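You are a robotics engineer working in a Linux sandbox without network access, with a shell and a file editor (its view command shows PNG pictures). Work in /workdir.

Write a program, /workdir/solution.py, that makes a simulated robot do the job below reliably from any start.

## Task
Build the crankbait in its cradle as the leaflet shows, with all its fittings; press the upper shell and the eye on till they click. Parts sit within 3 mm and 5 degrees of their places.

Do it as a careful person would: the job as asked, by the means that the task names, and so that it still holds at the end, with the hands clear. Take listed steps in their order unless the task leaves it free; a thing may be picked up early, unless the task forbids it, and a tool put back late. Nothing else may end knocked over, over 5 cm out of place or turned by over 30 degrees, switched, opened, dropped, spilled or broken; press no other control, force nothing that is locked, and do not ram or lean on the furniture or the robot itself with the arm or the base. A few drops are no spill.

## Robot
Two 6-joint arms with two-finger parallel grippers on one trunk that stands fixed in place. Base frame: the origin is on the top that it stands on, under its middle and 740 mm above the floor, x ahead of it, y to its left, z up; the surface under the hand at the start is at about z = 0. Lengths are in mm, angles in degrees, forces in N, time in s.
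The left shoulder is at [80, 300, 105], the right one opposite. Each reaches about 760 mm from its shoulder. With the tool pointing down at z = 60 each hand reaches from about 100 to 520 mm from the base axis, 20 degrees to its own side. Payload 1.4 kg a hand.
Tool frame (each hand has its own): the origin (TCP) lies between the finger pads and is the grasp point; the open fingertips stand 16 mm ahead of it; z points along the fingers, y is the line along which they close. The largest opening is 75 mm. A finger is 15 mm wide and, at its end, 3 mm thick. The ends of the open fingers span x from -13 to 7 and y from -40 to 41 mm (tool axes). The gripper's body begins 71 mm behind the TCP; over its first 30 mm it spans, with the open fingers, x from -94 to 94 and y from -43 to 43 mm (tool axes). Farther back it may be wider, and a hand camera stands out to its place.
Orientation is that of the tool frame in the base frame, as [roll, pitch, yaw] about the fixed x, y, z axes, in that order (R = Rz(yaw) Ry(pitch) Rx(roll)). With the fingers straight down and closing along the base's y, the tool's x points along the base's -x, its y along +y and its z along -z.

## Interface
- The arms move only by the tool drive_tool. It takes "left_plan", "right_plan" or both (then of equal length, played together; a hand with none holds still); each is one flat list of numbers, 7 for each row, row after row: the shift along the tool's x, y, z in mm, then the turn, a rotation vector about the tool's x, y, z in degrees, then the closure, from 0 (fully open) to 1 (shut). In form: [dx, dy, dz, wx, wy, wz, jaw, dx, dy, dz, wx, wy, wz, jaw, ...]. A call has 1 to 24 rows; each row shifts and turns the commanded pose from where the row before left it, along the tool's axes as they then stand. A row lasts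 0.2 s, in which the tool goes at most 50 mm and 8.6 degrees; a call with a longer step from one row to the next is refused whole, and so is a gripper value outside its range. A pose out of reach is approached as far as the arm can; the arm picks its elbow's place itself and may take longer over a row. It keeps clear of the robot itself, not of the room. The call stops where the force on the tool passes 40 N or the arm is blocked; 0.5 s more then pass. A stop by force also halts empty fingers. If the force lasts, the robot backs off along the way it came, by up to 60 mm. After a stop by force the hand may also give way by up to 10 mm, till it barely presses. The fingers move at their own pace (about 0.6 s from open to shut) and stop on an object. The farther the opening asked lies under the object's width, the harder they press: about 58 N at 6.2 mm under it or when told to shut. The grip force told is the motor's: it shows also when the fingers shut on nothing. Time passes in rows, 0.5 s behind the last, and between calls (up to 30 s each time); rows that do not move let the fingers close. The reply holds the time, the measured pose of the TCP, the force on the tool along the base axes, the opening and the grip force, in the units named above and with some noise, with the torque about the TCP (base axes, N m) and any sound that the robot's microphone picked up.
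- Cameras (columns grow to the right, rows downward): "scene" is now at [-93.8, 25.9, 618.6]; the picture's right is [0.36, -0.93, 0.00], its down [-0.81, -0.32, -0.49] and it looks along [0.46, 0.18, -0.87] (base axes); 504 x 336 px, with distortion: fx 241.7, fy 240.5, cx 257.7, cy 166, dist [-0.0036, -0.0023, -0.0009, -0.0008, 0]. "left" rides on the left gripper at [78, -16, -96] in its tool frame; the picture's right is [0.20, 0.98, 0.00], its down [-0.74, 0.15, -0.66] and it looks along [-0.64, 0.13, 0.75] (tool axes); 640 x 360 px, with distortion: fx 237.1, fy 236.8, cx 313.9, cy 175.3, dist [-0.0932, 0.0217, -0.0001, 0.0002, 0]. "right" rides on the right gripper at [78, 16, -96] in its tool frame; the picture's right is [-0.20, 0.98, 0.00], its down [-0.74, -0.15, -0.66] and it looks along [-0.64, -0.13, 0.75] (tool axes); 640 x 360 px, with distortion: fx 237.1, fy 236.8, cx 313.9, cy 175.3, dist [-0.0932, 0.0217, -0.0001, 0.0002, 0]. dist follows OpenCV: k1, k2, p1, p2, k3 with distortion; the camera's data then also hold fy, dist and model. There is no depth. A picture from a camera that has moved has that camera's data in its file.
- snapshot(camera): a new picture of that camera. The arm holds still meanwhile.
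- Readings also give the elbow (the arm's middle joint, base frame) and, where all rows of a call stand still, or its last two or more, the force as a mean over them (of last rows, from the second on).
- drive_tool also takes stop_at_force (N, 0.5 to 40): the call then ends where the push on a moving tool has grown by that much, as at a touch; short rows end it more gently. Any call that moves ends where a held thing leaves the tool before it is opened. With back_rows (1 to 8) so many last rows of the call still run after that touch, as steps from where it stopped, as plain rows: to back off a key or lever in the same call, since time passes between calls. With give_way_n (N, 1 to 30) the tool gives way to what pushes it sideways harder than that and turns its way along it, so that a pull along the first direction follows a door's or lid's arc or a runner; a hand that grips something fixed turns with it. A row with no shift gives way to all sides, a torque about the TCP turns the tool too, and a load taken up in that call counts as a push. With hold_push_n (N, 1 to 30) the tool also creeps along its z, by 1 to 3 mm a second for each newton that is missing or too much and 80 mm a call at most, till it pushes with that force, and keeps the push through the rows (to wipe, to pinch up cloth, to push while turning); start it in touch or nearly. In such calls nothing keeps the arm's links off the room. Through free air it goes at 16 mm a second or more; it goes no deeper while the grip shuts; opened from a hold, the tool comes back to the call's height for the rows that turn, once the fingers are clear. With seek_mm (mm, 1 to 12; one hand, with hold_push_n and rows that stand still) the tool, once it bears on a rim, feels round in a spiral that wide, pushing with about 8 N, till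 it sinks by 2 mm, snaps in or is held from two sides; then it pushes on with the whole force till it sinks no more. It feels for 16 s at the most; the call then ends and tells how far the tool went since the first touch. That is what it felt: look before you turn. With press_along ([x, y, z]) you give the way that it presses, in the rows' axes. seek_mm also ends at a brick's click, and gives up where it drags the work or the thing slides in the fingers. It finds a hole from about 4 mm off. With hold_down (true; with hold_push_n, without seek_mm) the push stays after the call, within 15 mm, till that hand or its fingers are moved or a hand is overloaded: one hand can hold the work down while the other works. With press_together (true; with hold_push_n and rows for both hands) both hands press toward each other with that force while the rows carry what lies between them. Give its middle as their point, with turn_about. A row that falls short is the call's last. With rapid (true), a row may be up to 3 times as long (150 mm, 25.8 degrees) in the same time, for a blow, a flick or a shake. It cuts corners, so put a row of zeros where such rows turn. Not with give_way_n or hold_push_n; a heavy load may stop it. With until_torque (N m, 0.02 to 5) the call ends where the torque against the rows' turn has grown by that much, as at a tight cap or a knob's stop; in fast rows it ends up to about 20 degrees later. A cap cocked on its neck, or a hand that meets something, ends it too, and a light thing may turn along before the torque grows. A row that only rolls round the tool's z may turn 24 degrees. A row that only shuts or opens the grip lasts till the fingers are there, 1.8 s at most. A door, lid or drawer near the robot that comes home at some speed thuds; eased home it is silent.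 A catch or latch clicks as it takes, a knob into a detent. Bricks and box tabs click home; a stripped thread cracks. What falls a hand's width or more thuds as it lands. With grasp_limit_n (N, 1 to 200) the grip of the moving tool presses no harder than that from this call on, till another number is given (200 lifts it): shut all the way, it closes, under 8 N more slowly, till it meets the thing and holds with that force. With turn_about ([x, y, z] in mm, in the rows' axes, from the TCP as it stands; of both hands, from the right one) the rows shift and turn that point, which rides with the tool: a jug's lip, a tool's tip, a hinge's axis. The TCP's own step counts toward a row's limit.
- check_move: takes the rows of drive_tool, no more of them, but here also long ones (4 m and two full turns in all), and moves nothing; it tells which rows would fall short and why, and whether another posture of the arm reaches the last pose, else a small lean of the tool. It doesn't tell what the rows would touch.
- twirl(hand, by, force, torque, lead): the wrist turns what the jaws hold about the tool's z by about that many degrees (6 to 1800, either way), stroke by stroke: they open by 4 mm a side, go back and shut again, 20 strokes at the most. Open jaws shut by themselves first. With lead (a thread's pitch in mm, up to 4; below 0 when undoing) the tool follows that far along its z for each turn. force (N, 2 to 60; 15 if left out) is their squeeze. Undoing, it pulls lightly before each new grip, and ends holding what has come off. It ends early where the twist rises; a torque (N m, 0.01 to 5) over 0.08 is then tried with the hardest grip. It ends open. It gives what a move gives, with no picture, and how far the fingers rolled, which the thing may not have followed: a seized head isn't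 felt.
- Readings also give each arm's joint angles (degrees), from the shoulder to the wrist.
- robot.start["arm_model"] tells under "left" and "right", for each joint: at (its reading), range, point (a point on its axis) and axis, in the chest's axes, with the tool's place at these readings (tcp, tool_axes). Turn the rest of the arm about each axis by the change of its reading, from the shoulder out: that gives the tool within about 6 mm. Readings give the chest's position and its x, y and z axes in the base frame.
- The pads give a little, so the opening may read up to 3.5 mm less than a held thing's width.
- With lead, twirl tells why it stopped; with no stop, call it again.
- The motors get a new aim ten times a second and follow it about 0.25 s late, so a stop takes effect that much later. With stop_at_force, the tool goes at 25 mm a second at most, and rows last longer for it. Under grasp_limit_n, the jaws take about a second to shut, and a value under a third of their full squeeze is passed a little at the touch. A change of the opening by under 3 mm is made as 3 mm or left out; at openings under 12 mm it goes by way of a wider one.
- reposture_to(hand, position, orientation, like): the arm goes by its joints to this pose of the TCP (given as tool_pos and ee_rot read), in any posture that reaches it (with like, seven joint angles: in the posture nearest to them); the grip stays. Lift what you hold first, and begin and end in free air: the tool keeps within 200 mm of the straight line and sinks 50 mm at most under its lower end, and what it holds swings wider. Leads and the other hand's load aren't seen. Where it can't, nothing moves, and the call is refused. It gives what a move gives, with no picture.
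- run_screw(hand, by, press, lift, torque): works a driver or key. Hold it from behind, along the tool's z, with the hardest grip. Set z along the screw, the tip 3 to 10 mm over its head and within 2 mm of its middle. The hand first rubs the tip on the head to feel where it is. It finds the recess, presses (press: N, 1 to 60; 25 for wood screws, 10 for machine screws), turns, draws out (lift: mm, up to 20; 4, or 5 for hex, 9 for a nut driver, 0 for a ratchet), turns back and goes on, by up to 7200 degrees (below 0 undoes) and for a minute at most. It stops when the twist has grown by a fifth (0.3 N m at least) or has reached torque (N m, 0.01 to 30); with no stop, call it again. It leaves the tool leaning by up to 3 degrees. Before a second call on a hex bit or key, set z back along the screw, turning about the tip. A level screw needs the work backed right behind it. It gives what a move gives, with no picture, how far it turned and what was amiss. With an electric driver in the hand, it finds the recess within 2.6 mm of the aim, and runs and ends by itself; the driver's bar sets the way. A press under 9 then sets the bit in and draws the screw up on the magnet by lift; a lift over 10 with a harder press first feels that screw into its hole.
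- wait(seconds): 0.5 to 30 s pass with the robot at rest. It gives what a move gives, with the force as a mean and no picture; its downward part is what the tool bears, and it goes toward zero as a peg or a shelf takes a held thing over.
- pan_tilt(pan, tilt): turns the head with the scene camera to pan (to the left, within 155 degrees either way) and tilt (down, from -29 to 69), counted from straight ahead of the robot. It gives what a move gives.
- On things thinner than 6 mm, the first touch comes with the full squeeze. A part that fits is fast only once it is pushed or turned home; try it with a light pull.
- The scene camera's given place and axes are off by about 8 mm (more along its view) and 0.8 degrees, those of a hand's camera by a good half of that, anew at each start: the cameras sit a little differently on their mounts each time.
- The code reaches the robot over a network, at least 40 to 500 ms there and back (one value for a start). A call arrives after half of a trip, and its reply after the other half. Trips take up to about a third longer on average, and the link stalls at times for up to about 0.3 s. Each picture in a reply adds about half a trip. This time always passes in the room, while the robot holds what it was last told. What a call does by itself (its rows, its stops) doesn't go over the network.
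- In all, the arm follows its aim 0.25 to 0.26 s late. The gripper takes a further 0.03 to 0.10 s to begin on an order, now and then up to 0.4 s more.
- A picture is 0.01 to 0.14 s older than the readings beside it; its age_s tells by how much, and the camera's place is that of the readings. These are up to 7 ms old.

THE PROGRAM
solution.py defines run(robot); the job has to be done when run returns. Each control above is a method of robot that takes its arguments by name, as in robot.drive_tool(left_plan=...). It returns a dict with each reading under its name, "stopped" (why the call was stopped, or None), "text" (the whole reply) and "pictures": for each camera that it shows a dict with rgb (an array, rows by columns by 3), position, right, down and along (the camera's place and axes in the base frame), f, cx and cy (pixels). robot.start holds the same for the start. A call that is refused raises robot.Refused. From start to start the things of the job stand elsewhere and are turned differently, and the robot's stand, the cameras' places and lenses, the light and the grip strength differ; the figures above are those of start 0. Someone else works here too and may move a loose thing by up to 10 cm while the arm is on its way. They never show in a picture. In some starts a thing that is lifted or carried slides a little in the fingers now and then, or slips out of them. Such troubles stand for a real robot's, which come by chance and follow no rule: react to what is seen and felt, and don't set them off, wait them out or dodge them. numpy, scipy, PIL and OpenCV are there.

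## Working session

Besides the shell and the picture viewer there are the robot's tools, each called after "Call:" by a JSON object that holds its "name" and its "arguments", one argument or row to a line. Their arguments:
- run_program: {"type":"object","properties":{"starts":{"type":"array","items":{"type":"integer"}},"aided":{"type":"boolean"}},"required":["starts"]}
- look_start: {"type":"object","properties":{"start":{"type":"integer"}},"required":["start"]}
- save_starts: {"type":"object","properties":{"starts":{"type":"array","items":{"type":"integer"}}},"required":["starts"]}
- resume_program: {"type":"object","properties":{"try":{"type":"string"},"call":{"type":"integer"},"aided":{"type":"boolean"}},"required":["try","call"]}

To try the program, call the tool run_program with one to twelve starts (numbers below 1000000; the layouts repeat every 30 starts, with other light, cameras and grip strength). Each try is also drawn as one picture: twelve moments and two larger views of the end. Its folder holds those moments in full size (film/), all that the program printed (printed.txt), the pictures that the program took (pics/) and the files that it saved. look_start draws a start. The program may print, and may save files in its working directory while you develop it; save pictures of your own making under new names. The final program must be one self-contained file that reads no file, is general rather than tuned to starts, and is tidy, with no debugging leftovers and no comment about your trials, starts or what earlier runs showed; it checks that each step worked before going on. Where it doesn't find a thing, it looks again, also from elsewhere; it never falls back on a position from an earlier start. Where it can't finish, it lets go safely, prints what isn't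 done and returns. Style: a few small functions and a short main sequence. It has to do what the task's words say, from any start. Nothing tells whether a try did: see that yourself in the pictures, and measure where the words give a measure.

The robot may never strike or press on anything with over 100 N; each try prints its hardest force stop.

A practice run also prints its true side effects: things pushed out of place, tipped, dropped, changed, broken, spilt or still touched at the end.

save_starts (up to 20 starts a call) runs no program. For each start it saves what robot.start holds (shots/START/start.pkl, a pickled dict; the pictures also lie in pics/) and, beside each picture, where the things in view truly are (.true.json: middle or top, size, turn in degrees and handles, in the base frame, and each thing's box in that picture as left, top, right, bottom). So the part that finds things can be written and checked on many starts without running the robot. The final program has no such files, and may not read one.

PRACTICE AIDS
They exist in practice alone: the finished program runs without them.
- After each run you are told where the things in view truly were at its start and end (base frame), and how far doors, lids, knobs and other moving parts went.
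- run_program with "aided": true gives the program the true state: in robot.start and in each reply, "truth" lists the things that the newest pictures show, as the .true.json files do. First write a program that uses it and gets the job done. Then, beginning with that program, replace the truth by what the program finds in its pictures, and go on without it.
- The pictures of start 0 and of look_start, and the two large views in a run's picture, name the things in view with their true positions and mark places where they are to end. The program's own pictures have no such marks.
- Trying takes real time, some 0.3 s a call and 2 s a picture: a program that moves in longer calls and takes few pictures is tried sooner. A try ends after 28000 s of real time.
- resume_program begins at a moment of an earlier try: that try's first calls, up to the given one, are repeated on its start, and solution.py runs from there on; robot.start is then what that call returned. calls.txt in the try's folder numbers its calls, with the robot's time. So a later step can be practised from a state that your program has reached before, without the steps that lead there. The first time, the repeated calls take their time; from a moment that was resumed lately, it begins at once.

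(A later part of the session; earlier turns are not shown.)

Call:
{"name": "run_program", "arguments": {
  "starts": [127,131,154,156,159,164,167,168,169,172,173,179],
  "aided": true
}}

```text
start 127: the program ran to its end; ended at 1135 s after 539 calls; force stops 0; side effects: none; picture: runs/029_start127/film.png
truly, at the start (base frame, mm): lure cradle middle [277.0, 186.0, 11.0], turned 0.0 degrees; lower lure shell middle [313.0, 498.0, 17.0], turned -13.0 degrees; ballast weight middle [335.0, -208.0, 22.0], turned -55.0 degrees; ballast weight middle [421.0, -102.0, 10.0], turned -48.0 degrees; rattle capsule middle [385.0, -82.0, 10.0], turned -153.0 degrees; hook hanger middle [274.0, -109.0, 23.0], turned -122.0 degrees; diving lip middle [351.0, -115.0, 26.0], turned -122.0 degrees; tail fin middle [242.0, -167.0, 23.0], turned -122.0 degrees; upper lure shell middle [328.0, 336.0, 24.0], turned 81.0 degrees; lure shell board middle [309.0, 391.0, 9.0], turned -99.0 degrees; lure fittings board middle [319.0, -155.0, 11.0], turned -122.0 degrees; leaflet middle [578.0, 119.0, 133.0], turned -89.0 degrees; blue t-shirt middle [304.0, 637.0, 30.0], its own corners (two of the hem, then the upper outer ends) [[338.0, 750.0, 3.0], [246.0, 642.0, 2.0], [261.0, 628.0, 14.0], [379.0, 676.0, 1.0]], the middle of its top edge [275.0, 574.0, 5.0], 19% lying open
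truly, at the end (base frame, mm): lure cradle middle [277.0, 186.0, 11.0], turned 0.0 degrees; lower lure shell middle [265.0, 186.0, 20.0], turned -1.0 degrees; hook hanger middle [245.0, 160.0, 22.0], turned -1.0 degrees; hook hanger middle [288.0, 164.0, 22.0], turned -1.0 degrees; diving lip middle [193.0, 157.0, 24.0], turned -130.0 degrees; tail fin middle [359.0, 185.0, 22.0], turned 1.0 degrees; upper lure shell middle [265.0, 186.0, 31.0], turned -1.0 degrees; lure eye middle [205.0, 191.0, 40.0], turned -76.0 degrees
#57 lower shell; #89 weight 1; #131 weight 2; #175 rattle 1; aside #234 rattle 2; #272 hanger 1; #303 hanger 2; hook- hook- the right arm does not reach there; trying again
aside #387 lip; #411 fin; #440 upper shell; work-   #492  heard: snap
#493 eye;   #537  heard: snap
#539 cpu 222 rss ['294']

start 131: the program ran to its end; ended at 1546 s after 693 calls; force stops 0; side effects: none; picture: runs/029_start131/film.png
truly, at the start (base frame, mm): lure cradle middle [336.0, 149.0, 11.0], turned 0.0 degrees; lower lure shell middle [270.0, 478.0, 15.0], turned 101.0 degrees; ballast weight middle [333.0, -12.0, 10.0], turned -179.0 degrees; rattle capsule middle [378.0, -71.0, 22.0], turned 156.0 degrees; ballast weight middle [228.0, -67.0, 7.0], turned 79.0 degrees; rattle capsule middle [483.0, -97.0, 10.0], turned -139.0 degrees; hook hanger middle [280.0, -87.0, 23.0], turned -99.0 degrees; diving lip middle [353.0, -62.0, 26.0], turned -99.0 degrees; tail fin middle [273.0, -153.0, 23.0], turned -99.0 degrees; upper lure shell middle [508.0, 490.0, 17.0], turned 107.0 degrees; lure eye middle [343.0, -158.0, 22.0], turned -99.0 degrees; lure shell board middle [399.0, 461.0, 9.0], turned -91.0 degrees; lure fittings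 board middle [339.0, -112.0, 11.0], turned -99.0 degrees; leaflet middle [621.0, 170.0, 133.0], turned -92.0 degrees; blue t-shirt middle [354.0, 687.0, 30.0], its own corners (two of the hem, then the upper outer ends) [[388.0, 800.0, 3.0], [296.0, 692.0, 2.0], [311.0, 678.0, 14.0], [429.0, 726.0, 1.0]], the middle of its top edge [325.0, 624.0, 5.0], 19% lying open
truly, at the end (base frame, mm): lure cradle middle [336.0, 149.0, 11.0], turned 0.0 degrees; lower lure shell middle [324.0, 149.0, 20.0], turned 1.0 degrees; hook hanger middle [285.0, 109.0, 11.0], turned -97.0 degrees; hook hanger middle [348.0, 127.0, 22.0], turned 1.0 degrees; diving lip middle [254.0, 122.0, 24.0], turned -137.0 degrees; tail fin middle [418.0, 151.0, 22.0], turned 2.0 degrees; upper lure shell middle [324.0, 149.0, 31.0], turned 1.0 degrees; lure eye middle [264.0, 152.0, 40.0], turned 166.0 degrees
#67 lower shell; #140 weight 1; #174 weight 2; #206 rattle 1; #246 rattle 2; #315 hanger 1; hook- hook-   #350 (right hand): the held thing left the tool;
the hanger 1 slipped out; trying again
the hanger 1 is not to be found; trying again
seat- seat- #489 hanger 2; hook- #529 lip; #552 fin; hook- #583 upper shell; aside   #650  heard: snap
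#651 eye;   #691  heard: snap
#693 cpu 456 rss ['305']

start 154: the program ran to its end; ended at 1136 s after 510 calls; force stops 0; side effects: none; picture: runs/029_start154/film.png
truly, at the start (base frame, mm): lure cradle middle [291.0, 218.0, 11.0], turned 8.0 degrees; lower lure shell middle [151.0, 461.0, 22.0], turned -121.0 degrees; ballast weight middle [474.0, -43.0, 10.0], turned 139.0 degrees; rattle capsule middle [379.0, -190.0, 22.0], turned 64.0 degrees; hook hanger middle [304.0, -53.0, 23.0], turned -83.0 degrees; ballast weight middle [442.0, -145.0, 22.0], turned -164.0 degrees; rattle capsule middle [319.0, -21.0, 10.0], turned -149.0 degrees; hook hanger middle [310.0, -103.0, 23.0], turned -83.0 degrees; diving lip middle [373.0, -60.0, 26.0], turned -83.0 degrees; tail fin middle [320.0, -169.0, 23.0], turned -83.0 degrees; upper lure shell middle [310.0, 503.0, 21.0], turned -99.0 degrees; lure eye middle [389.0, -155.0, 22.0], turned -83.0 degrees; leaflet middle [606.0, 225.0, 133.0], turned -89.0 degrees; lure fittings board middle [373.0, -111.0, 11.0], turned -83.0 degrees; lure shell board middle [256.0, 430.0, 9.0], turned -80.0 degrees; blue t-shirt middle [354.0, 687.0, 30.0], its own corners (two of the hem, then the upper outer ends) [[388.0, 800.0, 3.0], [296.0, 692.0, 2.0], [311.0, 678.0, 14.0], [429.0, 726.0, 1.0]], the middle of its top edge [325.0, 624.0, 5.0], 19% lying open
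truly, at the end (base frame, mm): lure cradle middle [291.0, 218.0, 11.0], turned 8.0 degrees; lower lure shell middle [280.0, 216.0, 20.0], turned 8.0 degrees; hook hanger middle [265.0, 187.0, 22.0], turned 8.0 degrees; hook hanger middle [307.0, 198.0, 22.0], turned 8.0 degrees; diving lip middle [213.0, 179.0, 24.0], turned -127.0 degrees; tail fin middle [373.0, 230.0, 22.0], turned 9.0 degrees; upper lure shell middle [280.0, 216.0, 31.0], turned 8.0 degrees; lure eye middle [220.0, 212.0, 40.0], turned -50.0 degrees
#62 lower shell; aside work- #134 weight 1; #171 weight 2; work- #225 rattle 1; aside #284 rattle 2; #317 hanger 1; #343 hanger 2; #375 lip; #400 fin; #430 upper shell;   #471  heard: snap
#472 eye;   #508  heard: snap
#510 cpu 228 rss ['304']

start 156: the program ran to its end; ended at 1293 s after 635 calls; force stops 0; side effects: none; picture: runs/029_start156/film.png
truly, at the start (base frame, mm): lure cradle middle [317.0, -150.0, 11.0], turned 40.0 degrees; lower lure shell middle [138.0, 102.0, 10.0], turned 85.0 degrees; ballast weight middle [386.0, -399.0, 22.0], turned -68.0 degrees; rattle capsule middle [351.0, -392.0, 22.0], turned 168.0 degrees; hook hanger middle [307.0, -338.0, 23.0], turned -88.0 degrees; ballast weight middle [484.0, -468.0, 10.0], turned -74.0 degrees; hook hanger middle [309.0, -388.0, 23.0], turned -88.0 degrees; diving lip middle [376.0, -350.0, 26.0], turned -88.0 degrees; tail fin middle [314.0, -454.0, 23.0], turned -88.0 degrees; upper lure shell middle [367.0, 210.0, 19.0], turned -37.0 degrees; lure eye middle [384.0, -446.0, 22.0], turned -88.0 degrees; blue t-shirt middle [354.0, 387.0, 30.0], its own corners (two of the hem, then the upper outer ends) [[388.0, 500.0, 3.0], [296.0,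 392.0, 2.0], [311.0, 378.0, 14.0], [429.0, 426.0, 1.0]], the middle of its top edge [325.0, 324.0, 5.0], 19% lying open; lure fittings board middle [372.0, -401.0, 11.0], turned -88.0 degrees; leaflet middle [598.0, -223.0, 133.0], turned -90.0 degrees; lure shell board middle [267.0, 154.0, 9.0], turned -89.0 degrees; striped lure body middle [443.0, 640.0, 36.0], turned -90.0 degrees
truly, at the end (base frame, mm): lure cradle middle [317.0, -150.0, 11.0], turned 40.0 degrees; lower lure shell middle [308.0, -158.0, 20.0], turned 39.0 degrees; rattle capsule middle [334.0, -133.0, 23.0], turned -35.0 degrees; ballast weight middle [301.0, -161.0, 23.0], turned 130.0 degrees; rattle capsule middle [317.0, -145.0, 23.0], turned -109.0 degrees; hook hanger middle [341.0, -161.0, 22.0], turned 39.0 degrees; diving lip middle [271.0, -223.0, 24.0], turned -92.0 degrees; tail fin middle [381.0, -98.0, 22.0], turned 39.0 degrees; upper lure shell middle [308.0, -158.0, 31.0], turned 39.0 degrees
#74 lower shell; seat- seat- #151 weight 1; #188 weight 2; #219 rattle 1; the right arm was stopped on its way; trying again
#261 rattle 2; #298 hanger 1; #321 hanger 2; #344 lip; #367 fin; #395 upper shell; aside work- work- work- aside #477 lower shell; #481 weight 1; #485 weight 2; #489 rattle 1; #493 rattle 2; #497 hanger 1; #501 hanger 2; #507 lip; seat- seat- #551 fin; #555 upper shell;   #596  heard: snap
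#597 eye;   #633  heard: snap
#635 cpu 318 rss ['292']

start 159: the program ran to its end; ended at 1153 s after 469 calls; force stops 0; side effects: none; picture: runs/029_start159/film.png
truly, at the start (base frame, mm): lure cradle middle [290.0, 66.0, 11.0], turned -57.0 degrees; lower lure shell middle [236.0, 297.0, 10.0], turned 113.0 degrees; ballast weight middle [475.0, -212.0, 10.0], turned -122.0 degrees; rattle capsule middle [398.0, -287.0, 10.0], turned 119.0 degrees; hook hanger middle [228.0, -161.0, 23.0], turned -73.0 degrees; ballast weight middle [470.0, -274.0, 10.0], turned -154.0 degrees; rattle capsule middle [336.0, -194.0, 22.0], turned 28.0 degrees; hook hanger middle [243.0, -208.0, 23.0], turned -73.0 degrees; diving lip middle [298.0, -155.0, 26.0], turned -73.0 degrees; tail fin middle [264.0, -272.0, 23.0], turned -73.0 degrees; upper lure shell middle [427.0, 348.0, 25.0], turned -88.0 degrees; lure eye middle [330.0, -246.0, 22.0], turned -73.0 degrees; lure shell board middle [377.0, 345.0, 9.0], turned -87.0 degrees; lure fittings board middle [307.0, -206.0, 11.0], turned -73.0 degrees; blue t-shirt middle [354.0, 587.0, 30.0], its own corners (two of the hem, then the upper outer ends) [[388.0, 700.0, 3.0], [296.0, 592.0, 2.0], [311.0, 578.0, 14.0], [429.0, 626.0, 1.0]], the middle of its top edge [325.0, 524.0, 5.0], 19% lying open; leaflet middle [606.0, 44.0, 133.0], turned -90.0 degrees
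truly, at the end (base frame, mm): lure cradle middle [290.0, 66.0, 11.0], turned -57.0 degrees; lower lure shell middle [284.0, 75.0, 20.0], turned -56.0 degrees; hook hanger middle [252.0, 76.0, 22.0], turned -56.0 degrees; hook hanger middle [279.0, 43.0, 22.0], turned -56.0 degrees; diving lip middle [222.0, 119.0, 24.0], turned 169.0 degrees; tail fin middle [336.0, -3.0, 22.0], turned -56.0 degrees; upper lure shell middle [284.0, 75.0, 31.0], turned -56.0 degrees; lure eye middle [254.0, 127.0, 40.0], turned -42.0 degrees
#59 lower shell; the left arm was stopped on its way; trying again
#98 weight 1; #136 weight 2; #174 rattle 1; #211 rattle 2; #248 hanger 1; #272 hanger 2; #302 lip; #332 fin; hook- #368 upper shell;   #414  heard: snap
#415 eye; pres-   #467  heard: snap
#469 cpu 196 rss ['243']

start 164: the program ran to its end; ended at 1222 s after 595 calls; force stops 0; side effects: none; picture: runs/029_start164/film.png
truly, at the start (base frame, mm): lure cradle middle [310.0, 149.0, 11.0], turned -23.0 degrees; lower lure shell middle [221.0, 475.0, 20.0], turned 9.0 degrees; ballast weight middle [182.0, -24.0, 7.0], turned -104.0 degrees; rattle capsule middle [191.0, 34.0, 5.0], turned -146.0 degrees; hook hanger middle [245.0, -17.0, 23.0], turned -95.0 degrees; ballast weight middle [340.0, -155.0, 22.0], turned -90.0 degrees; rattle capsule middle [351.0, -29.0, 22.0], turned 176.0 degrees; hook hanger middle [240.0, -67.0, 23.0], turned -95.0 degrees; diving lip middle [311.0, -38.0, 26.0], turned -95.0 degrees; tail fin middle [237.0, -133.0, 23.0], turned -95.0 degrees; upper lure shell middle [345.0, 394.0, 23.0], turned 67.0 degrees; lure shell board middle [331.0, 431.0, 9.0], turned -108.0 degrees; leaflet middle [573.0, 168.0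, 133.0], turned -89.0 degrees; lure fittings board middle [301.0, -88.0, 11.0], turned -95.0 degrees; blue t-shirt middle [304.0, 687.0, 30.0], its own corners (two of the hem, then the upper outer ends) [[338.0, 800.0, 3.0], [246.0, 692.0, 2.0], [261.0, 678.0, 14.0], [379.0, 726.0, 1.0]], the middle of its top edge [275.0, 624.0, 5.0], 19% lying open
truly, at the end (base frame, mm): lure cradle middle [310.0, 149.0, 11.0], turned -23.0 degrees; lower lure shell middle [299.0, 154.0, 20.0], turned -22.0 degrees; hook hanger middle [271.0, 137.0, 22.0], turned -22.0 degrees; hook hanger middle [313.0, 125.0, 22.0], turned -21.0 degrees; diving lip middle [224.0, 155.0, 24.0], turned -158.0 degrees; tail fin middle [386.0, 119.0, 22.0], turned -21.0 degrees; upper lure shell middle [299.0, 154.0, 31.0], turned -22.0 degrees; lure eye middle [244.0, 180.0, 40.0], turned 177.0 degrees
#60 lower shell; #96 weight 1; aside #154 weight 2; #192 rattle 1; #228 rattle 2; rake no hand can move the rattle 2; trying again
aside let_down aside #347 hanger 1; #371 hanger 2; #398 lip; #424 fin; #451 upper shell;   #493  heard: snap
#494 eye; work- work- work- aside #553 upper shell; #553 eye;   #593  heard: snap
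#595 cpu 288 rss ['326']

start 167: the program ran to its end; ended at 927 s after 459 calls; force stops 0; side effects: none; picture: runs/029_start167/film.png
truly, at the start (base frame, mm): lure cradle middle [359.0, -131.0, 11.0], turned 6.0 degrees; lower lure shell middle [194.0, 42.0, 19.0], turned 42.0 degrees; ballast weight middle [479.0, -434.0, 22.0], turned 165.0 degrees; rattle capsule middle [455.0, -290.0, 10.0], turned -98.0 degrees; hook hanger middle [320.0, -373.0, 23.0], turned -92.0 degrees; ballast weight middle [419.0, -428.0, 22.0], turned -172.0 degrees; hook hanger middle [318.0, -423.0, 23.0], turned -92.0 degrees; diving lip middle [387.0, -390.0, 26.0], turned -92.0 degrees; tail fin middle [318.0, -490.0, 23.0], turned -92.0 degrees; upper lure shell middle [394.0, 127.0, 19.0], turned 112.0 degrees; lure eye middle [388.0, -486.0, 22.0], turned -92.0 degrees; blue t-shirt middle [354.0, 387.0, 30.0], its own corners (two of the hem, then the upper outer ends) [[388.0, 500.0, 3.0], [296.0, 392.0, 2.0], [311.0, 378.0, 14.0], [429.0, 426.0, 1.0]], the middle of its top edge [325.0, 324.0, 5.0], 19% lying open; lure fittings board middle [380.0, -441.0, 11.0], turned -92.0 degrees; lure shell board middle [300.0, 135.0, 9.0], turned -79.0 degrees; leaflet middle [617.0, -136.0, 133.0], turned -92.0 degrees; striped lure body middle [443.0, 640.0, 36.0], turned -90.0 degrees
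truly, at the end (base frame, mm): lure cradle middle [359.0, -131.0, 11.0], turned 6.0 degrees; lower lure shell middle [347.0, -132.0, 20.0], turned 7.0 degrees; hook hanger middle [332.0, -161.0, 22.0], turned 7.0 degrees; hook hanger middle [374.0, -152.0, 22.0], turned 7.0 degrees; diving lip middle [280.0, -168.0, 24.0], turned -129.0 degrees; tail fin middle [441.0, -120.0, 22.0], turned 7.0 degrees; upper lure shell middle [347.0, -132.0, 31.0], turned 7.0 degrees
#71 lower shell; #112 weight 1; #152 weight 2; #194 rattle 1; #236 rattle 2; #268 hanger 1; #292 hanger 2; #318 lip; #345 fin; #374 upper shell;   #423  heard: snap
#424 eye;   #457  heard: snap
#459 cpu 204 rss ['244']

start 168: the program ran to its end; ended at 1084 s after 514 calls; force stops 0; side effects: none; picture: runs/029_start168/film.png
truly, at the start (base frame, mm): lure cradle middle [322.0, 169.0, 11.0], turned 107.0 degrees; ballast weight middle [354.0, -76.0, 22.0], turned 177.0 degrees; rattle capsule middle [470.0, -30.0, 10.0], turned -140.0 degrees; hook hanger middle [260.0, -15.0, 23.0], turned -89.0 degrees; ballast weight middle [472.0, -64.0, 10.0], turned -113.0 degrees; rattle capsule middle [277.0, -181.0, 10.0], turned 128.0 degrees; hook hanger middle [260.0, -65.0, 23.0], turned -89.0 degrees; diving lip middle [328.0, -29.0, 26.0], turned -89.0 degrees; tail fin middle [263.0, -131.0, 23.0], turned -89.0 degrees; upper lure shell middle [366.0, 510.0, 19.0], turned 159.0 degrees; lure shell board middle [329.0, 437.0, 9.0], turned -98.0 degrees; leaflet middle [606.0, 167.0, 133.0], turned -90.0 degrees; lure fittings board middle [323.0, -80.0, 11.0], turned -89.0 degrees; blue t-shirt middle [354.0, 687.0, 30.0], its own corners (two of the hem, then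 the upper outer ends) [[388.0, 800.0, 3.0], [296.0, 692.0, 2.0], [311.0, 678.0, 14.0], [429.0, 726.0, 1.0]], the middle of its top edge [325.0, 624.0, 5.0], 19% lying open
truly, at the end (base frame, mm): lure cradle middle [322.0, 169.0, 11.0], turned 107.0 degrees; lower lure shell middle [326.0, 158.0, 20.0], turned 108.0 degrees; hook hanger middle [357.0, 148.0, 22.0], turned 108.0 degrees; hook hanger middle [340.0, 188.0, 22.0], turned 108.0 degrees; diving lip middle [373.0, 100.0, 24.0], turned -27.0 degrees; tail fin middle [297.0, 247.0, 22.0], turned 108.0 degrees; upper lure shell middle [326.0, 157.0, 31.0], turned 109.0 degrees; lure eye middle [342.0, 99.0, 40.0], turned 172.0 degrees
#66 lower shell; #105 weight 1; the weight 1 is not where it was; trying again
#156 weight 2; #195 rattle 1; #229 rattle 2; work- #284 hanger 1; hook- #321 hanger 2; #345 lip; #374 fin; aside #424 upper shell;   #467  heard: snap
#468 eye;   #512  heard: snap
#514 cpu 231 rss ['240']

start 169: the program ran to its end; ended at 1283 s after 578 calls; force stops 0; side effects: none; picture: runs/029_start169/film.png
truly, at the start (base frame, mm): lure cradle middle [401.0, 131.0, 11.0], turned 59.0 degrees; lower lure shell middle [265.0, 388.0, 17.0], turned 118.0 degrees; ballast weight middle [435.0, -235.0, 10.0], turned 7.0 degrees; rattle capsule middle [234.0, -43.0, 10.0], turned 179.0 degrees; hook hanger middle [302.0, -69.0, 23.0], turned -91.0 degrees; ballast weight middle [421.0, -188.0, 22.0], turned 7.0 degrees; rattle capsule middle [325.0, -34.0, 10.0], turned -114.0 degrees; hook hanger middle [301.0, -119.0, 23.0], turned -91.0 degrees; diving lip middle [370.0, -85.0, 26.0], turned -91.0 degrees; tail fin middle [303.0, -186.0, 23.0],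 turned -91.0 degrees; upper lure shell middle [490.0, 431.0, 16.0], turned 117.0 degrees; lure eye middle [373.0, -181.0, 22.0], turned -91.0 degrees; lure shell board middle [384.0, 390.0, 9.0], turned -79.0 degrees; lure fittings board middle [363.0, -136.0, 11.0], turned -91.0 degrees; leaflet middle [629.0, 60.0, 133.0], turned -91.0 degrees; blue t-shirt middle [354.0, 637.0, 30.0], its own corners (two of the hem, then the upper outer ends) [[388.0, 750.0, 3.0], [296.0, 642.0, 2.0], [311.0, 628.0, 14.0], [429.0, 676.0, 1.0]], the middle of its top edge [325.0, 574.0, 5.0], 19% lying open
truly, at the end (base frame, mm): lure cradle middle [401.0, 131.0, 11.0], turned 59.0 degrees; lower lure shell middle [395.0, 121.0, 20.0], turned 59.0 degrees; hook hanger middle [409.0, 91.0, 22.0], turned 60.0 degrees; diving lip middle [383.0, 47.0, 24.0], turned -75.0 degrees; tail fin middle [442.0, 203.0, 22.0], turned 62.0 degrees; upper lure shell middle [395.0, 121.0, 31.0], turned 59.0 degrees; lure eye middle [361.0, 72.0, 40.0], turned -60.0 degrees
#88 lower shell; #120 weight 1; #161 weight 2; #196 rattle 1; #234 rattle 2; #266 hanger 1; aside #318 hanger 2; aside #373 lip; seat- #413 fin; aside #463 upper shell; aside   #533  heard: snap
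#534 eye;   #576  heard: snap
#578 cpu 316 rss ['293']

start 172: the program ran to its end; ended at 1213 s after 526 calls; force stops 1, the hardest at 40 N; side effects: none; picture: runs/029_start172/film.png
truly, at the start (base frame, mm): lure cradle middle [334.0, 160.0, 11.0], turned 9.0 degrees; lower lure shell middle [279.0, 396.0, 22.0], turned -36.0 degrees; ballast weight middle [427.0, -41.0, 10.0], turned -84.0 degrees; hook hanger middle [224.0, 8.0, 23.0], turned -86.0 degrees; ballast weight middle [372.0, -89.0, 22.0], turned 92.0 degrees; rattle capsule middle [182.0, -63.0, 10.0], turned 76.0 degrees; hook hanger middle [227.0, -42.0, 23.0], turned -86.0 degrees; diving lip middle [293.0, -2.0, 26.0], turned -86.0 degrees; tail fin middle [235.0, -108.0, 23.0], turned -86.0 degrees; upper lure shell middle [281.0, 558.0, 19.0], turned -140.0 degrees; leaflet middle [577.0, 270.0, 133.0], turned -90.0 degrees; lure shell board middle [342.0, 483.0, 9.0], turned -76.0 degrees; lure fittings board middle [291.0, -53.0, 11.0], turned -86.0 degrees
truly, at the end (base frame, mm): lure cradle middle [334.0, 160.0, 11.0], turned 9.0 degrees; lower lure shell middle [322.0, 158.0, 20.0], turned 10.0 degrees; hook hanger middle [308.0, 128.0, 22.0], turned 10.0 degrees; diving lip middle [258.0, 120.0, 24.0], turned -125.0 degrees; tail fin middle [415.0, 174.0, 22.0], turned 11.0 degrees; upper lure shell middle [322.0, 158.0, 31.0], turned 10.0 degrees; lure eye middle [262.0, 151.0, 40.0], turned -128.0 degrees
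#66 lower shell; #100 weight 1; #150 weight 2;   #173 (right hand): the force on the tool passed 
#223 rattle 1; #260 rattle 2; #302 hanger 1; #330 hanger 2; #364 lip; #389 fin; #419 upper shell; aside   #489  heard: snap
#490 eye;   #524  heard: snap
#526 cpu 235 rss ['293']

start 173: the program ran to its end; ended at 1029 s after 466 calls; force stops 0; side effects: none; picture: runs/029_start173/film.png
truly, at the start (base frame, mm): lure cradle middle [332.0, 78.0, 11.0], turned 1.0 degrees; lower lure shell middle [233.0, 475.0, 28.0], turned -58.0 degrees; ballast weight middle [473.0, -130.0, 10.0], turned -70.0 degrees; hook hanger middle [273.0, -31.0, 23.0], turned -95.0 degrees; ballast weight middle [481.0, -46.0, 10.0], turned -52.0 degrees; rattle capsule middle [456.0, -192.0, 10.0], turned 96.0 degrees; hook hanger middle [269.0, -80.0, 23.0], turned -95.0 degrees; diving lip middle [340.0, -51.0, 26.0], turned -95.0 degrees; tail fin middle [266.0, -147.0, 23.0], turned -95.0 degrees; upper lure shell middle [344.0, 491.0, 25.0], turned -88.0 degrees; lure shell board middle [292.0, 452.0, 9.0], turned -74.0 degrees; lure fittings board middle [330.0, -102.0, 11.0], turned -95.0 degrees; leaflet middle [624.0, 192.0, 133.0], turned -92.0 degrees; blue t-shirt middle [354.0, 687.0, 30.0], its own corners (two of the hem, then the upper outer ends) [[388.0, 800.0, 3.0], [296.0, 692.0, 2.0], [311.0, 678.0, 14.0], [429.0, 726.0, 1.0]], the middle of its top edge [325.0, 624.0, 5.0], 19% lying open
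truly, at the end (base frame, mm): lure cradle middle [332.0, 78.0, 11.0], turned 1.0 degrees; lower lure shell middle [320.0, 78.0, 20.0], turned 2.0 degrees; hook hanger middle [302.0, 51.0, 22.0], turned 2.0 degrees; hook hanger middle [344.0, 56.0, 22.0], turned 2.0 degrees; diving lip middle [251.0, 49.0, 24.0], turned -133.0 degrees; tail fin middle [414.0, 81.0, 22.0], turned 3.0 degrees; upper lure shell middle [320.0, 78.0, 31.0], turned 2.0 degrees; lure eye middle [260.0, 80.0, 40.0], turned -26.0 degrees
#58 lower shell; #93 weight 1; #133 weight 2; #168 rattle 1; work- #221 rattle 2; #256 hanger 1; #281 hanger 2; hook- #318 lip; #348 fin; #377 upper shell;   #423  heard: snap
#424 eye;   #463  heard: snap
#466 cpu 191 rss ['245']

start 179: the program ran to its end; ended at 1285 s after 534 calls; force stops 0; side effects: none; picture: runs/029_start179/film.png
truly, at the start (base frame, mm): lure cradle middle [317.0, 188.0, 11.0], turned 123.0 degrees; lower lure shell middle [324.0, 482.0, 28.0], turned 73.0 degrees; ballast weight middle [390.0, 6.0, 10.0], turned -88.0 degrees; rattle capsule middle [236.0, -31.0, 10.0], turned -59.0 degrees; hook hanger middle [296.0, -31.0, 23.0], turned -91.0 degrees; ballast weight middle [483.0, -95.0, 10.0], turned 17.0 degrees; rattle capsule middle [348.0, -107.0, 22.0], turned -139.0 degrees; hook hanger middle [295.0, -81.0, 23.0], turned -91.0 degrees; diving lip middle [364.0, -47.0, 26.0], turned -91.0 degrees; tail fin middle [297.0, -148.0, 23.0], turned -91.0 degrees; upper lure shell middle [506.0, 496.0, 13.0], turned -90.0 degrees; lure eye middle [367.0, -143.0, 22.0], turned -91.0 degrees; lure shell board middle [383.0, 443.0, 9.0], turned -87.0 degrees; lure fittings board middle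 [357.0, -98.0, 11.0], turned -91.0 degrees; leaflet middle [617.0, 172.0, 133.0], turned -88.0 degrees; blue t-shirt middle [354.0, 687.0, 30.0], its own corners (two of the hem, then the upper outer ends) [[388.0, 800.0, 3.0], [296.0, 692.0, 2.0], [311.0, 678.0, 14.0], [429.0, 726.0, 1.0]], the middle of its top edge [325.0, 624.0, 5.0], 19% lying open
truly, at the end (base frame, mm): lure cradle middle [317.0, 188.0, 11.0], turned 123.0 degrees; lower lure shell middle [323.0, 178.0, 20.0], turned 123.0 degrees; hook hanger middle [356.0, 177.0, 22.0], turned 124.0 degrees; hook hanger middle [329.0, 210.0, 22.0], turned 123.0 degrees; tail fin middle [272.0, 257.0, 22.0], turned 123.0 degrees; upper lure shell middle [323.0, 178.0, 31.0], turned 123.0 degrees; lure eye middle [353.0, 126.0, 40.0], turned 169.0 degrees
#60 lower shell; aside #116 weight 1; #157 weight 2; #194 rattle 1; #235 rattle 2; #277 hanger 1; hook- #309 hanger 2; #337 lip; #367 fin; aside #419 upper shell; aside   #485  heard: snap
#486 eye;   #532  heard: snap
#534 cpu 265 rss ['293']
```

```bash
cd /workdir; python lv.py 029_start131 315 490 n | cut -c1-178 | head -100
```

```text
#315 rattle 2 view<seated<g l tip [349.  150.8  83.3] o21.7 F-0.6 cbl fit [354.  155.8  13.2] y0.6 t4.5 s0.93 n140 true [361, 152, 23] y116 t0
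  >> seated True
#319 hanger 1 refit<close_in<pick r tip [275.1 -31.2  64.9] o24.7 F1.5 bl fit [293.7 -35.1  22.3] y-98.0 t0.0 s0.99 n166 true [288, -37, 23] y-99 t0
#321 hanger 1 refit<close_in<pick r tip [273.9 -33.9  39.6] o24.7 F-0.6 bl fit [293.7 -35.5  22.3] y-98.5 t0.0 s0.99 n166 true [288, -37, 23] y-99 t0
#325 hanger 1 pick<advance<advance r tip [275.4 -30.8  22.6] o10.6 F0.4 bl 
#327 hanger 1 track<pick<advance r tip [275.4 -30.4  58. ] o10.6 F0.2 bl fit [294.3 -32.4  58.3] y-96.8 t0.4 s0.95 n80 true [290, -35, 59] y-99 t1
#329 hanger 1 track<hover<insert r tip [298.4 116.3  61.7] o10.6 F-0.4 cl fit [298.2 135.4  61.6] y-0.2 t0.7 s0.93 n80 true [304, 124, 62] y-2 t1
#331 hanger 1 watch<line_up<hook_in r tip [297.4 114.1  29.1] o10.6 F-1.5 cl 
#333 hanger 1 watch<line_up<hook_in r tip [297.  116.   32.9] o10.6 F-1.3 cl 
#335 hanger 1 watch<hook_in<g r tip [314.5 125.6  25. ] o11.0 F4.4 cl 
  >> hook_in False [14.1  8.5  4.7] q [ 56.  32.  86.  32.  76. -28.]
#339 hanger 1 track<hover<insert r tip [306.4 118.1  54.3] o11.0 F-0.8 cl fit [306.2 137.3  55.6] y-0.2 t3.7 s0.99 n90 true [312, 125, 55] y-1 t5
#341 hanger 1 watch<line_up<hook_in r tip [296.4 116.4  29.3] o11.0 F0.7 cl 
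#343 hanger 1 watch<line_up<hook_in r tip [297.1 116.8  32.3] o11.0 F0.3 cl 
#345 hanger 1 watch<hook_in<g r tip [316.7 133.   29.6] o10.6 F4.4 cl 
  >> hook_in False [16.5 15.2  9.7] q [ 57.  35.  80.  38.  78. -28.]
#349 hanger 1 track<hover<insert r tip [306.1 119.5  53.1] o10.6 F1.7 cl fit [307.1 134.2  43.7] y-3.8 t16.5 s0.64 n96 true [311, 118, 49] y-2 t1
#354 hanger 1 view<examine<find r tip [310.2  99.5  64.4] o0.0 F0.6 cbl fit [439.1 101.2   1.2] y146.2 t48.7 s0.35 n166 true [297, 116, 22] y-49 t94
#356 hanger 1 view<examine<find r tip [254.6  55.   55.2] o0.0 F0.0 cbl fit [  91.2 -209.5    0. ] y-6.0 t0.0 s0.00 n0 true [280, -87, 23] y-99 t0
#358 hanger 1 view<examine<find r tip [355.7  57.3  66.4] o0.0 F-0.5 cbl fit [417.7 -42.3  13.4] y-11.8 t2.3 s0.45 n143 true [280, -87, 23] y-99 t0
#360 hanger 1 view<examine<find r tip [308.7  92.8  75.8] o0.0 F1.1 cbl fit [437.3 194.8  25.1] y9.0 t40.0 s0.00 n0 true [297, 116, 22] y-49 t94
#362 hanger 1 view<examine<find r tip [250.1  45.8  63.8] o0.0 F1.2 cbl fit [287.  -89.7   6.6] y26.6 t11.3 s0.07 n166 true [280, -87, 23] y-99 t0
#364 hanger 1 view<survey<take_stock r tip [ 291.9 -191.   151.5] o0.0 F0.3 b 
#366 hanger 1 view<survey<take_stock r tip [466.3 -41.7 157.3] o0.0 F-3.4 cbl 
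#368 hanger 1 view<survey<take_stock r tip [ 209.1 -305.   117.1] o0.0 F1.1 b 
#370 hanger 1 view<survey<take_stock r tip [103.4  -9.5 154.7] o0.0 F-1.3 cbl 
#372 hanger 1 view<survey<take_stock r tip [ 429.4 -300.5  137.3] o0.0 F-1.3 b 
#374 hanger 1 view<survey<take_stock r tip [ 186.7 -318.4   81.4] o0.0 F0.7 b 
#376 hanger 1 view<survey<take_stock r tip [ 448.9 -137.   155.2] o0.0 F-2.1 b 
#380 hanger 1 view<survey<take_stock l tip [325.9 416.  157.8] o21.7 F0.6  
#382 hanger 1 view<survey<take_stock l tip [143.1 562.1 154.5] o21.7 F-0.1  
#384 hanger 1 view<survey<take_stock l tip [420.7 185.1 154.8] o21.7 F-1.8 cbl 
#386 hanger 1 view<survey<take_stock l tip [183.9 141.1  92.8] o21.7 F0.2 cbl fit [202.3 199.   23. ] y109.6 t42.0 s0.24 n166 true [297, 116, 22] y-49 t94
#388 hanger 1 view<survey<take_stock l tip [325.3 514.3 116.1] o21.7 F-0.5 c fit [294.5 523.6  30. ] y-26.1 t35.1 s0.33 n166 true [297, 116, 22] y-49 t94
#390 hanger 1 view<survey<take_stock l tip [401.7 289.6 116.7] o21.7 F1.4 cl fit [222.3 209.4  28.5] y88.9 t42.1 s0.48 n166 true [280, -87, 23] y-99 t0
#392 hanger 1 view<survey<take_stock l tip [426.4 565.2 112.5] o21.7 F-1.8 cl fit [297.6 522.3   9.3] y18.2 t42.7 s0.27 n166 true [280, -87, 23] y-99 t0
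#394 hanger 1 view<seated<g l tip [300.  116.1  73.1] o21.7 F1.3 cl 
#396 hanger 1 view<seated<g l tip [325.6  50.   53.6] o21.7 F-0.6 cbl fit [299.8 136.3  22.3] y1.7 t5.2 s0.54 n332 true [297, 116, 22] y-49 t94
#398 hanger 1 view<seated<g l tip [267.3  38.6  56.9] o21.7 F-0.7 cbl fit [299.7 136.1  22. ] y1.4 t4.1 s0.55 n498 true [297, 116, 22] y-49 t94
  >> seated False
#400 hanger 1 view<examine<find l tip [290.   95.9  69.3] o21.7 F-0.1 cbl fit [539.2 -32.9 -11.1] y-105.3 t20.1 s0.47 n166 true [280, -87, 23] y-99 t0
#402 hanger 1 view<examine<find l tip [335.5  54.8  51.6] o21.7 F-1.1 cbl fit [-2.8 33.9  0. ] y84.0 t0.0 s0.00 n0 true [280, -87, 23] y-99 t0
#404 hanger 1 view<examine<find l tip [343.6  48.7  61.6] o21.7 F-0.2 cbl fit [297.  135.1  22. ] y-2.4 t41.9 s0.59 n144 true [297, 116, 22] y-49 t94
#406 hanger 1 view<examine<find l tip [294.7 116.8  61.2] o21.7 F0.6 cl fit [24.2 28.2  0. ] y39.0 t0.0 s0.00 n0 true [280, -87, 23] y-99 t0
#408 hanger 1 view<examine<find l tip [328.8  52.9  45.2] o21.7 F-1.0 cbl fit [400.5 -86.   17.6] y84.4 t3.3 s0.22 n166 true [280, -87, 23] y-99 t0
#410 hanger 1 view<survey<take_stock l tip [244.3  -4.4 144.2] o21.7 F1.5 cbl 
#412 hanger 1 view<survey<take_stock l tip [344.  439.9 151. ] o21.7 F-0.4  
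#414 hanger 1 view<survey<take_stock l tip [415.7 128.7 149.2] o21.7 F-1.5 cl 
#416 hanger 1 view<survey<take_stock l tip [127.6 574.4 154.8] o21.7 F0.3  
#418 hanger 1 view<survey<take_stock l tip [124.8  88.5 147.7] o21.7 F1.4 cbl 
#420 hanger 1 view<survey<take_stock l tip [352.5 524.8 136.2] o21.7 F-2.1 cl 
#422 hanger 1 view<survey<take_stock l tip [250.1 272.4 120.5] o21.7 F0.4 c 
#424 hanger 1 view<survey<take_stock l tip [414.3 240.3 134.5] o21.7 F-1.6 cl 
#427 hanger 1 view<survey<take_stock l tip [418.4 550.3 110.7] o21.7 F0.1 cl 
#429 hanger 1 view<survey<take_stock l tip [356.   10.8 142.2] o21.7 F0.7 cbl 
#434 hanger 1 view<survey<take_stock r tip [ 451.9 -288.2  163.3] o0.0 F1.3  
#436 hanger 1 view<survey<take_stock r tip [ 206.6 -390.6   95.4] o0.0 F0.8  
#438 hanger 1 view<survey<take_stock r tip [  77.1 -115.5  117.2] o0.0 F-1.6 b 
#440 hanger 1 view<seated<g r tip [241.4  51.   55.2] o0.0 F-0.8 cl 
#442 hanger 1 view<seated<g r tip [313.5  94.3  69. ] o0.0 F-1.5 cbl fit [299.9 136.   21.6] y-0.1 t2.1 s0.58 n332 true [297, 116, 22] y-49 t94
#445 hanger 1 view<seated<g r tip [310.1 112.5  80.3] o0.0 F-3.4 cl fit [299.8 135.9  21.8] y-0.1 t2.2 s0.59 n498 true [297, 116, 22] y-49 t94
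  >> seated False
#447 hanger 1 view<examine<find r tip [311.2  97.3  60.2] o0.0 F1.2 cbl fit [439.2 101.   -1.7] y143.5 t50.6 s0.37 n166 true [297, 116, 22] y-49 t94
#449 hanger 1 view<examine<find r tip [255.7  55.5  57.9] o0.0 F1.4 cbl fit [239.1  98.8  24.8] y-115.6 t39.8 s0.21 n166 true [297, 116, 22] y-49 t94
#451 hanger 1 view<examine<find r tip [356.3  57.   66.7] o0.0 F1.3 cbl fit [412.1 -40.6  16.3] y-0.7 t0.2 s0.38 n166 true [280, -87, 23] y-99 t0
#453 hanger 1 view<examine<find r tip [307.7  89.5  77.7] o0.0 F-0.2 cbl fit [444.7 183.3  28. ] y-160.5 t40.7 s0.22 n166 true [297, 116, 22] y-49 t94
#455 hanger 1 view<examine<find r tip [249.9  43.4  65.9] o0.0 F-0.2 cbl fit [  76.9 -364.8    9.1] y-2.4 t17.6 s0.79 n79 true [280, -87, 23] y-99 t0
#457 hanger 1 view<survey<take_stock r tip [ 290.5 -191.6  151.1] o0.0 F1.7 b 
#459 hanger 1 view<survey<take_stock r tip [466.1 -40.8 155.3] o0.0 F-2.2 cbl 
#461 hanger 1 view<survey<take_stock r tip [ 207.4 -306.1  115.8] o0.0 F1.5 b 
#463 hanger 1 view<survey<take_stock r tip [103.2 -11.6 153.5] o0.0 F-0.9 cbl 
#465 hanger 1 view<survey<take_stock r tip [ 429.6 -299.8  136.6] o0.0 F1.0 b 
#467 hanger 1 view<survey<take_stock r tip [ 185.2 -319.9   79.9] o0.0 F0.4 b 
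#469 hanger 1 view<survey<take_stock r tip [ 447.1 -137.1  152.5] o0.0 F-1.7 b 
#473 hanger 1 view<survey<take_stock l tip [325.3 417.1 158. ] o21.7 F-0.1  
#475 hanger 1 view<survey<take_stock l tip [141.9 562.7 153.3] o21.7 F0.8  
#477 hanger 1 view<survey<take_stock l tip [417.5 184.9 154.9] o21.7 F-2.0 cbl 
#479 hanger 1 view<survey<take_stock l tip [186.5 140.6  93. ] o21.7 F0.5 cbl fit [206.5 104.8  11.3] y90.2 t39.8 s0.29 n139 true [297, 116, 22] y-49 t94
#481 hanger 1 view<survey<take_stock l tip [327.  517.1 116.2] o21.7 F-0.4 cl fit [331.6 500.7  12. ] y99.0 t0.0 s0.00 n0 true [297, 116, 22] y-49 t94
#483 hanger 1 view<survey<take_stock l tip [402.  289.5 116.8] o21.7 F-1.0 cl fit [450.7 185.3  25.2] y-164.7 t40.1 s0.49 n57 true [280, -87, 23] y-99 t0
#485 hanger 1 view<survey<take_stock l tip [427.3 567.5 110.4] o21.7 F-1.6 cl fit [328.  501.2  -0.8] y81.5 t4.1 s0.50 n166 true [280, -87, 23] y-99 t0
#487 hanger 1 view<seated<g l tip [298.6 116.6  73.8] o21.7 F0.5 cl 
#489 hanger 1 view<seated<g l tip [326.2  49.1  54.9] o21.7 F-0.4 cbl fit [299.7 136.   22. ] y0.7 t2.7 s0.62 n332 true [297, 116, 22] y-49 t94
  >> seated True
```

```bash
cd /workdir && ls && wc -l src/*.py && cat src/z_main.py
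```

```text
ba.py
bad.pkl
base0.py
base1.py
body.pkl
c1.py
c2.py
c3.py
c4.py
chk.py
cradle.pkl
dev.py
ds.pkl
ds.py
dv.py
e1.py
e13a.py
e13b.py
e13c.py
e13d.py
e14.py
e2.py
e3.py
e4.py
e5.py
e6.py
e7.py
e8.py
ed.py
eyes.pkl
eyes_ud.pkl
f1.py
f2.py
f3.py
fin.pkl
geo.py
h1.py
hv.py
iv.py
jv.py
k1.py
k2.py
k3.py
k4.py
k5.py
k6.py
k7.py
k8.py
k9.py
kin.py
kk.py
kv.py
ld.py
lipheld.pkl
lower.pkl
lv.py
m1.py
m10.py
m11.py
m12.py
m2.py
m3.py
m4.py
m5.py
m6.py
m6b.py
m7.py
m8.py
m8b.py
m9.py
mk.sh
mont.py
mv.py
o1.txt
o2.txt
obs.pkl
obs2.pkl
p1.py
p2.py
p2a.out
p3.py
pf.py
pics
q1.py
q10.py
q11.py
q12.py
q13.py
q14.py
q15.py
q16.py
q17.py
q18.py
q19.py
q2.py
q20.py
q21.py
q22.py
q23.py
q24.py
q25.py
q26.py
q27.py
q28.py
q3.py
q4.py
q5.py
q6.py
q7.py
q8.py
q9.py
r1.py
r2.py
r3.py
r4.py
r5.py
r6.py
r7.py
r8.py
rattles.pkl
rp.py
rq.py
runs
s1.py
s2.out
s2.py
s3.py
s4.py
s5.py
shots
sl.py
sm.py
sol_026.py
sol_027.py
sol_028.py
sol_029.py
solution.py
src
src_025
src_026
src_027
src_028
src_029
src_ctx10
src_ctx11
src_ctx12
src_ctx5
src_ctx7
st.py
start0
t1.py
t10.py
t11.py
t12.py
t13.py
t14.py
t15.py
t16.py
t17.py
t18.py
t19.py
t2.py
t20.py
t21.py
t22.py
t23.py
t24.py
t25.py
t26.py
t27.py
t28.py
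t29.py
t3.py
t3.txt
t4.py
t5.py
t6.py
t7.py
t8.py
t9.py
tab.py
tm.py
upper.pkl
v
w1.py
w2.py
w3.py
w4.py
w5.py
w6.py
w7.py
w8.py
x1.py
x2.py
x3.py
x4.py
x5.py
x6.py
x7.py
x8.py
x9.py
x_common.py
x_truth.py
   77 src/a_geo.py
  112 src/b_shape.py
  151 src/c_models.py
  220 src/d_fit.py
  286 src/e_arm.py
  162 src/f_parts.py
  112 src/g_bench.py
  176 src/h_plan.py
  350 src/i_find.py
  331 src/j_skills.py
  111 src/z_main.py
 2088 total


# ---------------------------------------------------------------- the job

def recover(bench):
    """After trouble: lifts the hands clear, and keeps them from the postures in which they met it."""
    for arm in bench.arms:
        if not arm.parked and arm.T[2, 3] < 90:
            arm.snags.append(arm.q)
            with contextlib.suppress(Trouble):
                rise(arm)


def accept(bench, part):
    """Takes a part to be done. A shell is a landmark from then on."""
    part.placed, part.tries = True, 0
    if part.shell:
        bench.mark(part, part.goal)
    bench.bumps[:] = -1
    for arm in bench.arms:
        arm.snags.clear()


def in_place(bench, part):
    """Whether a part lies in its seat. If it does not, it is then known how it lies."""
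    if part.flat and part.anchor is bench.board:
        return False
    if part.inserted and not part.balked and seated(bench, part):
        return True
    find(bench, part)
    T = part.T
    if norm(part.middle - moved(part.goal, part.shape.middle)) > 5:
        level_off(bench, part)
    elif not part.balked:
        part.doubt()
        if seated(bench, part):
            return True
        part.put(T)
    return False


def place(bench, part):
    """Carries a held part on. One that has balked is set down, and what may have been in its way is checked."""
    if not part.balked:
        part.balked = not carry(bench, part)
        return
    part.balked = False
    for other in bench.parts:
        if other.placed and (other is part.host or part.shape is UPPER):
            other.doubt()
    carry(bench, part, aside=True)


def advance(bench, part):
    """Brings a part one step nearer to being done."""
    for arm in bench.arms:
        if arm.load and arm.load is not part:
            carry(bench, arm.load, aside=True)
    if part.held:
        place(bench, part)
    elif bench.snapped(part):
        accept(bench, part)
    elif not in_place(bench, part):
        if pick(bench, part):
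            place(bench, part)
        else:
            carry(bench, part, aside=True)
    elif part.spots and not any(press(bench, part, spot) for spot in part.spots):
        part.balked = True
    else:
        accept(bench, part)


def assemble(bench):
    while part := next((part for part in bench.parts if not part.placed), None):
        part.tries += 1
        if part.tries > 20:
            raise Trouble(f'the {part.name} would not go in')
        try:
            if not bench.surveyed or part.tries == 11:
                get_bearings(bench)
            advance(bench, part)
        except (Trouble, ValueError) as trouble:
            print(f'{trouble}; trying again')
            part.flat = False
            recover(bench)


def withdraw(bench):
    """Sets down what a hand still holds, and takes both hands away."""
    for arm in bench.arms:
        with contextlib.suppress(Trouble):
            if arm.load:
                carry(bench, arm.load, aside=True)
        with contextlib.suppress(Trouble):
            if arm.load:
                let_down(bench, arm)
        with contextlib.suppress(Trouble):
            park(bench, arm)


def run(robot):
    bench = Bench(robot)
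    try:
        for arm in bench.arms:
            calibrate(arm)
        assemble(bench)
    except Trouble as trouble:
        print(f'Stopped: {trouble}. Not done:', ', '.join(part.name for part in bench.parts if not part.placed))
    finally:
        withdraw(bench)
```

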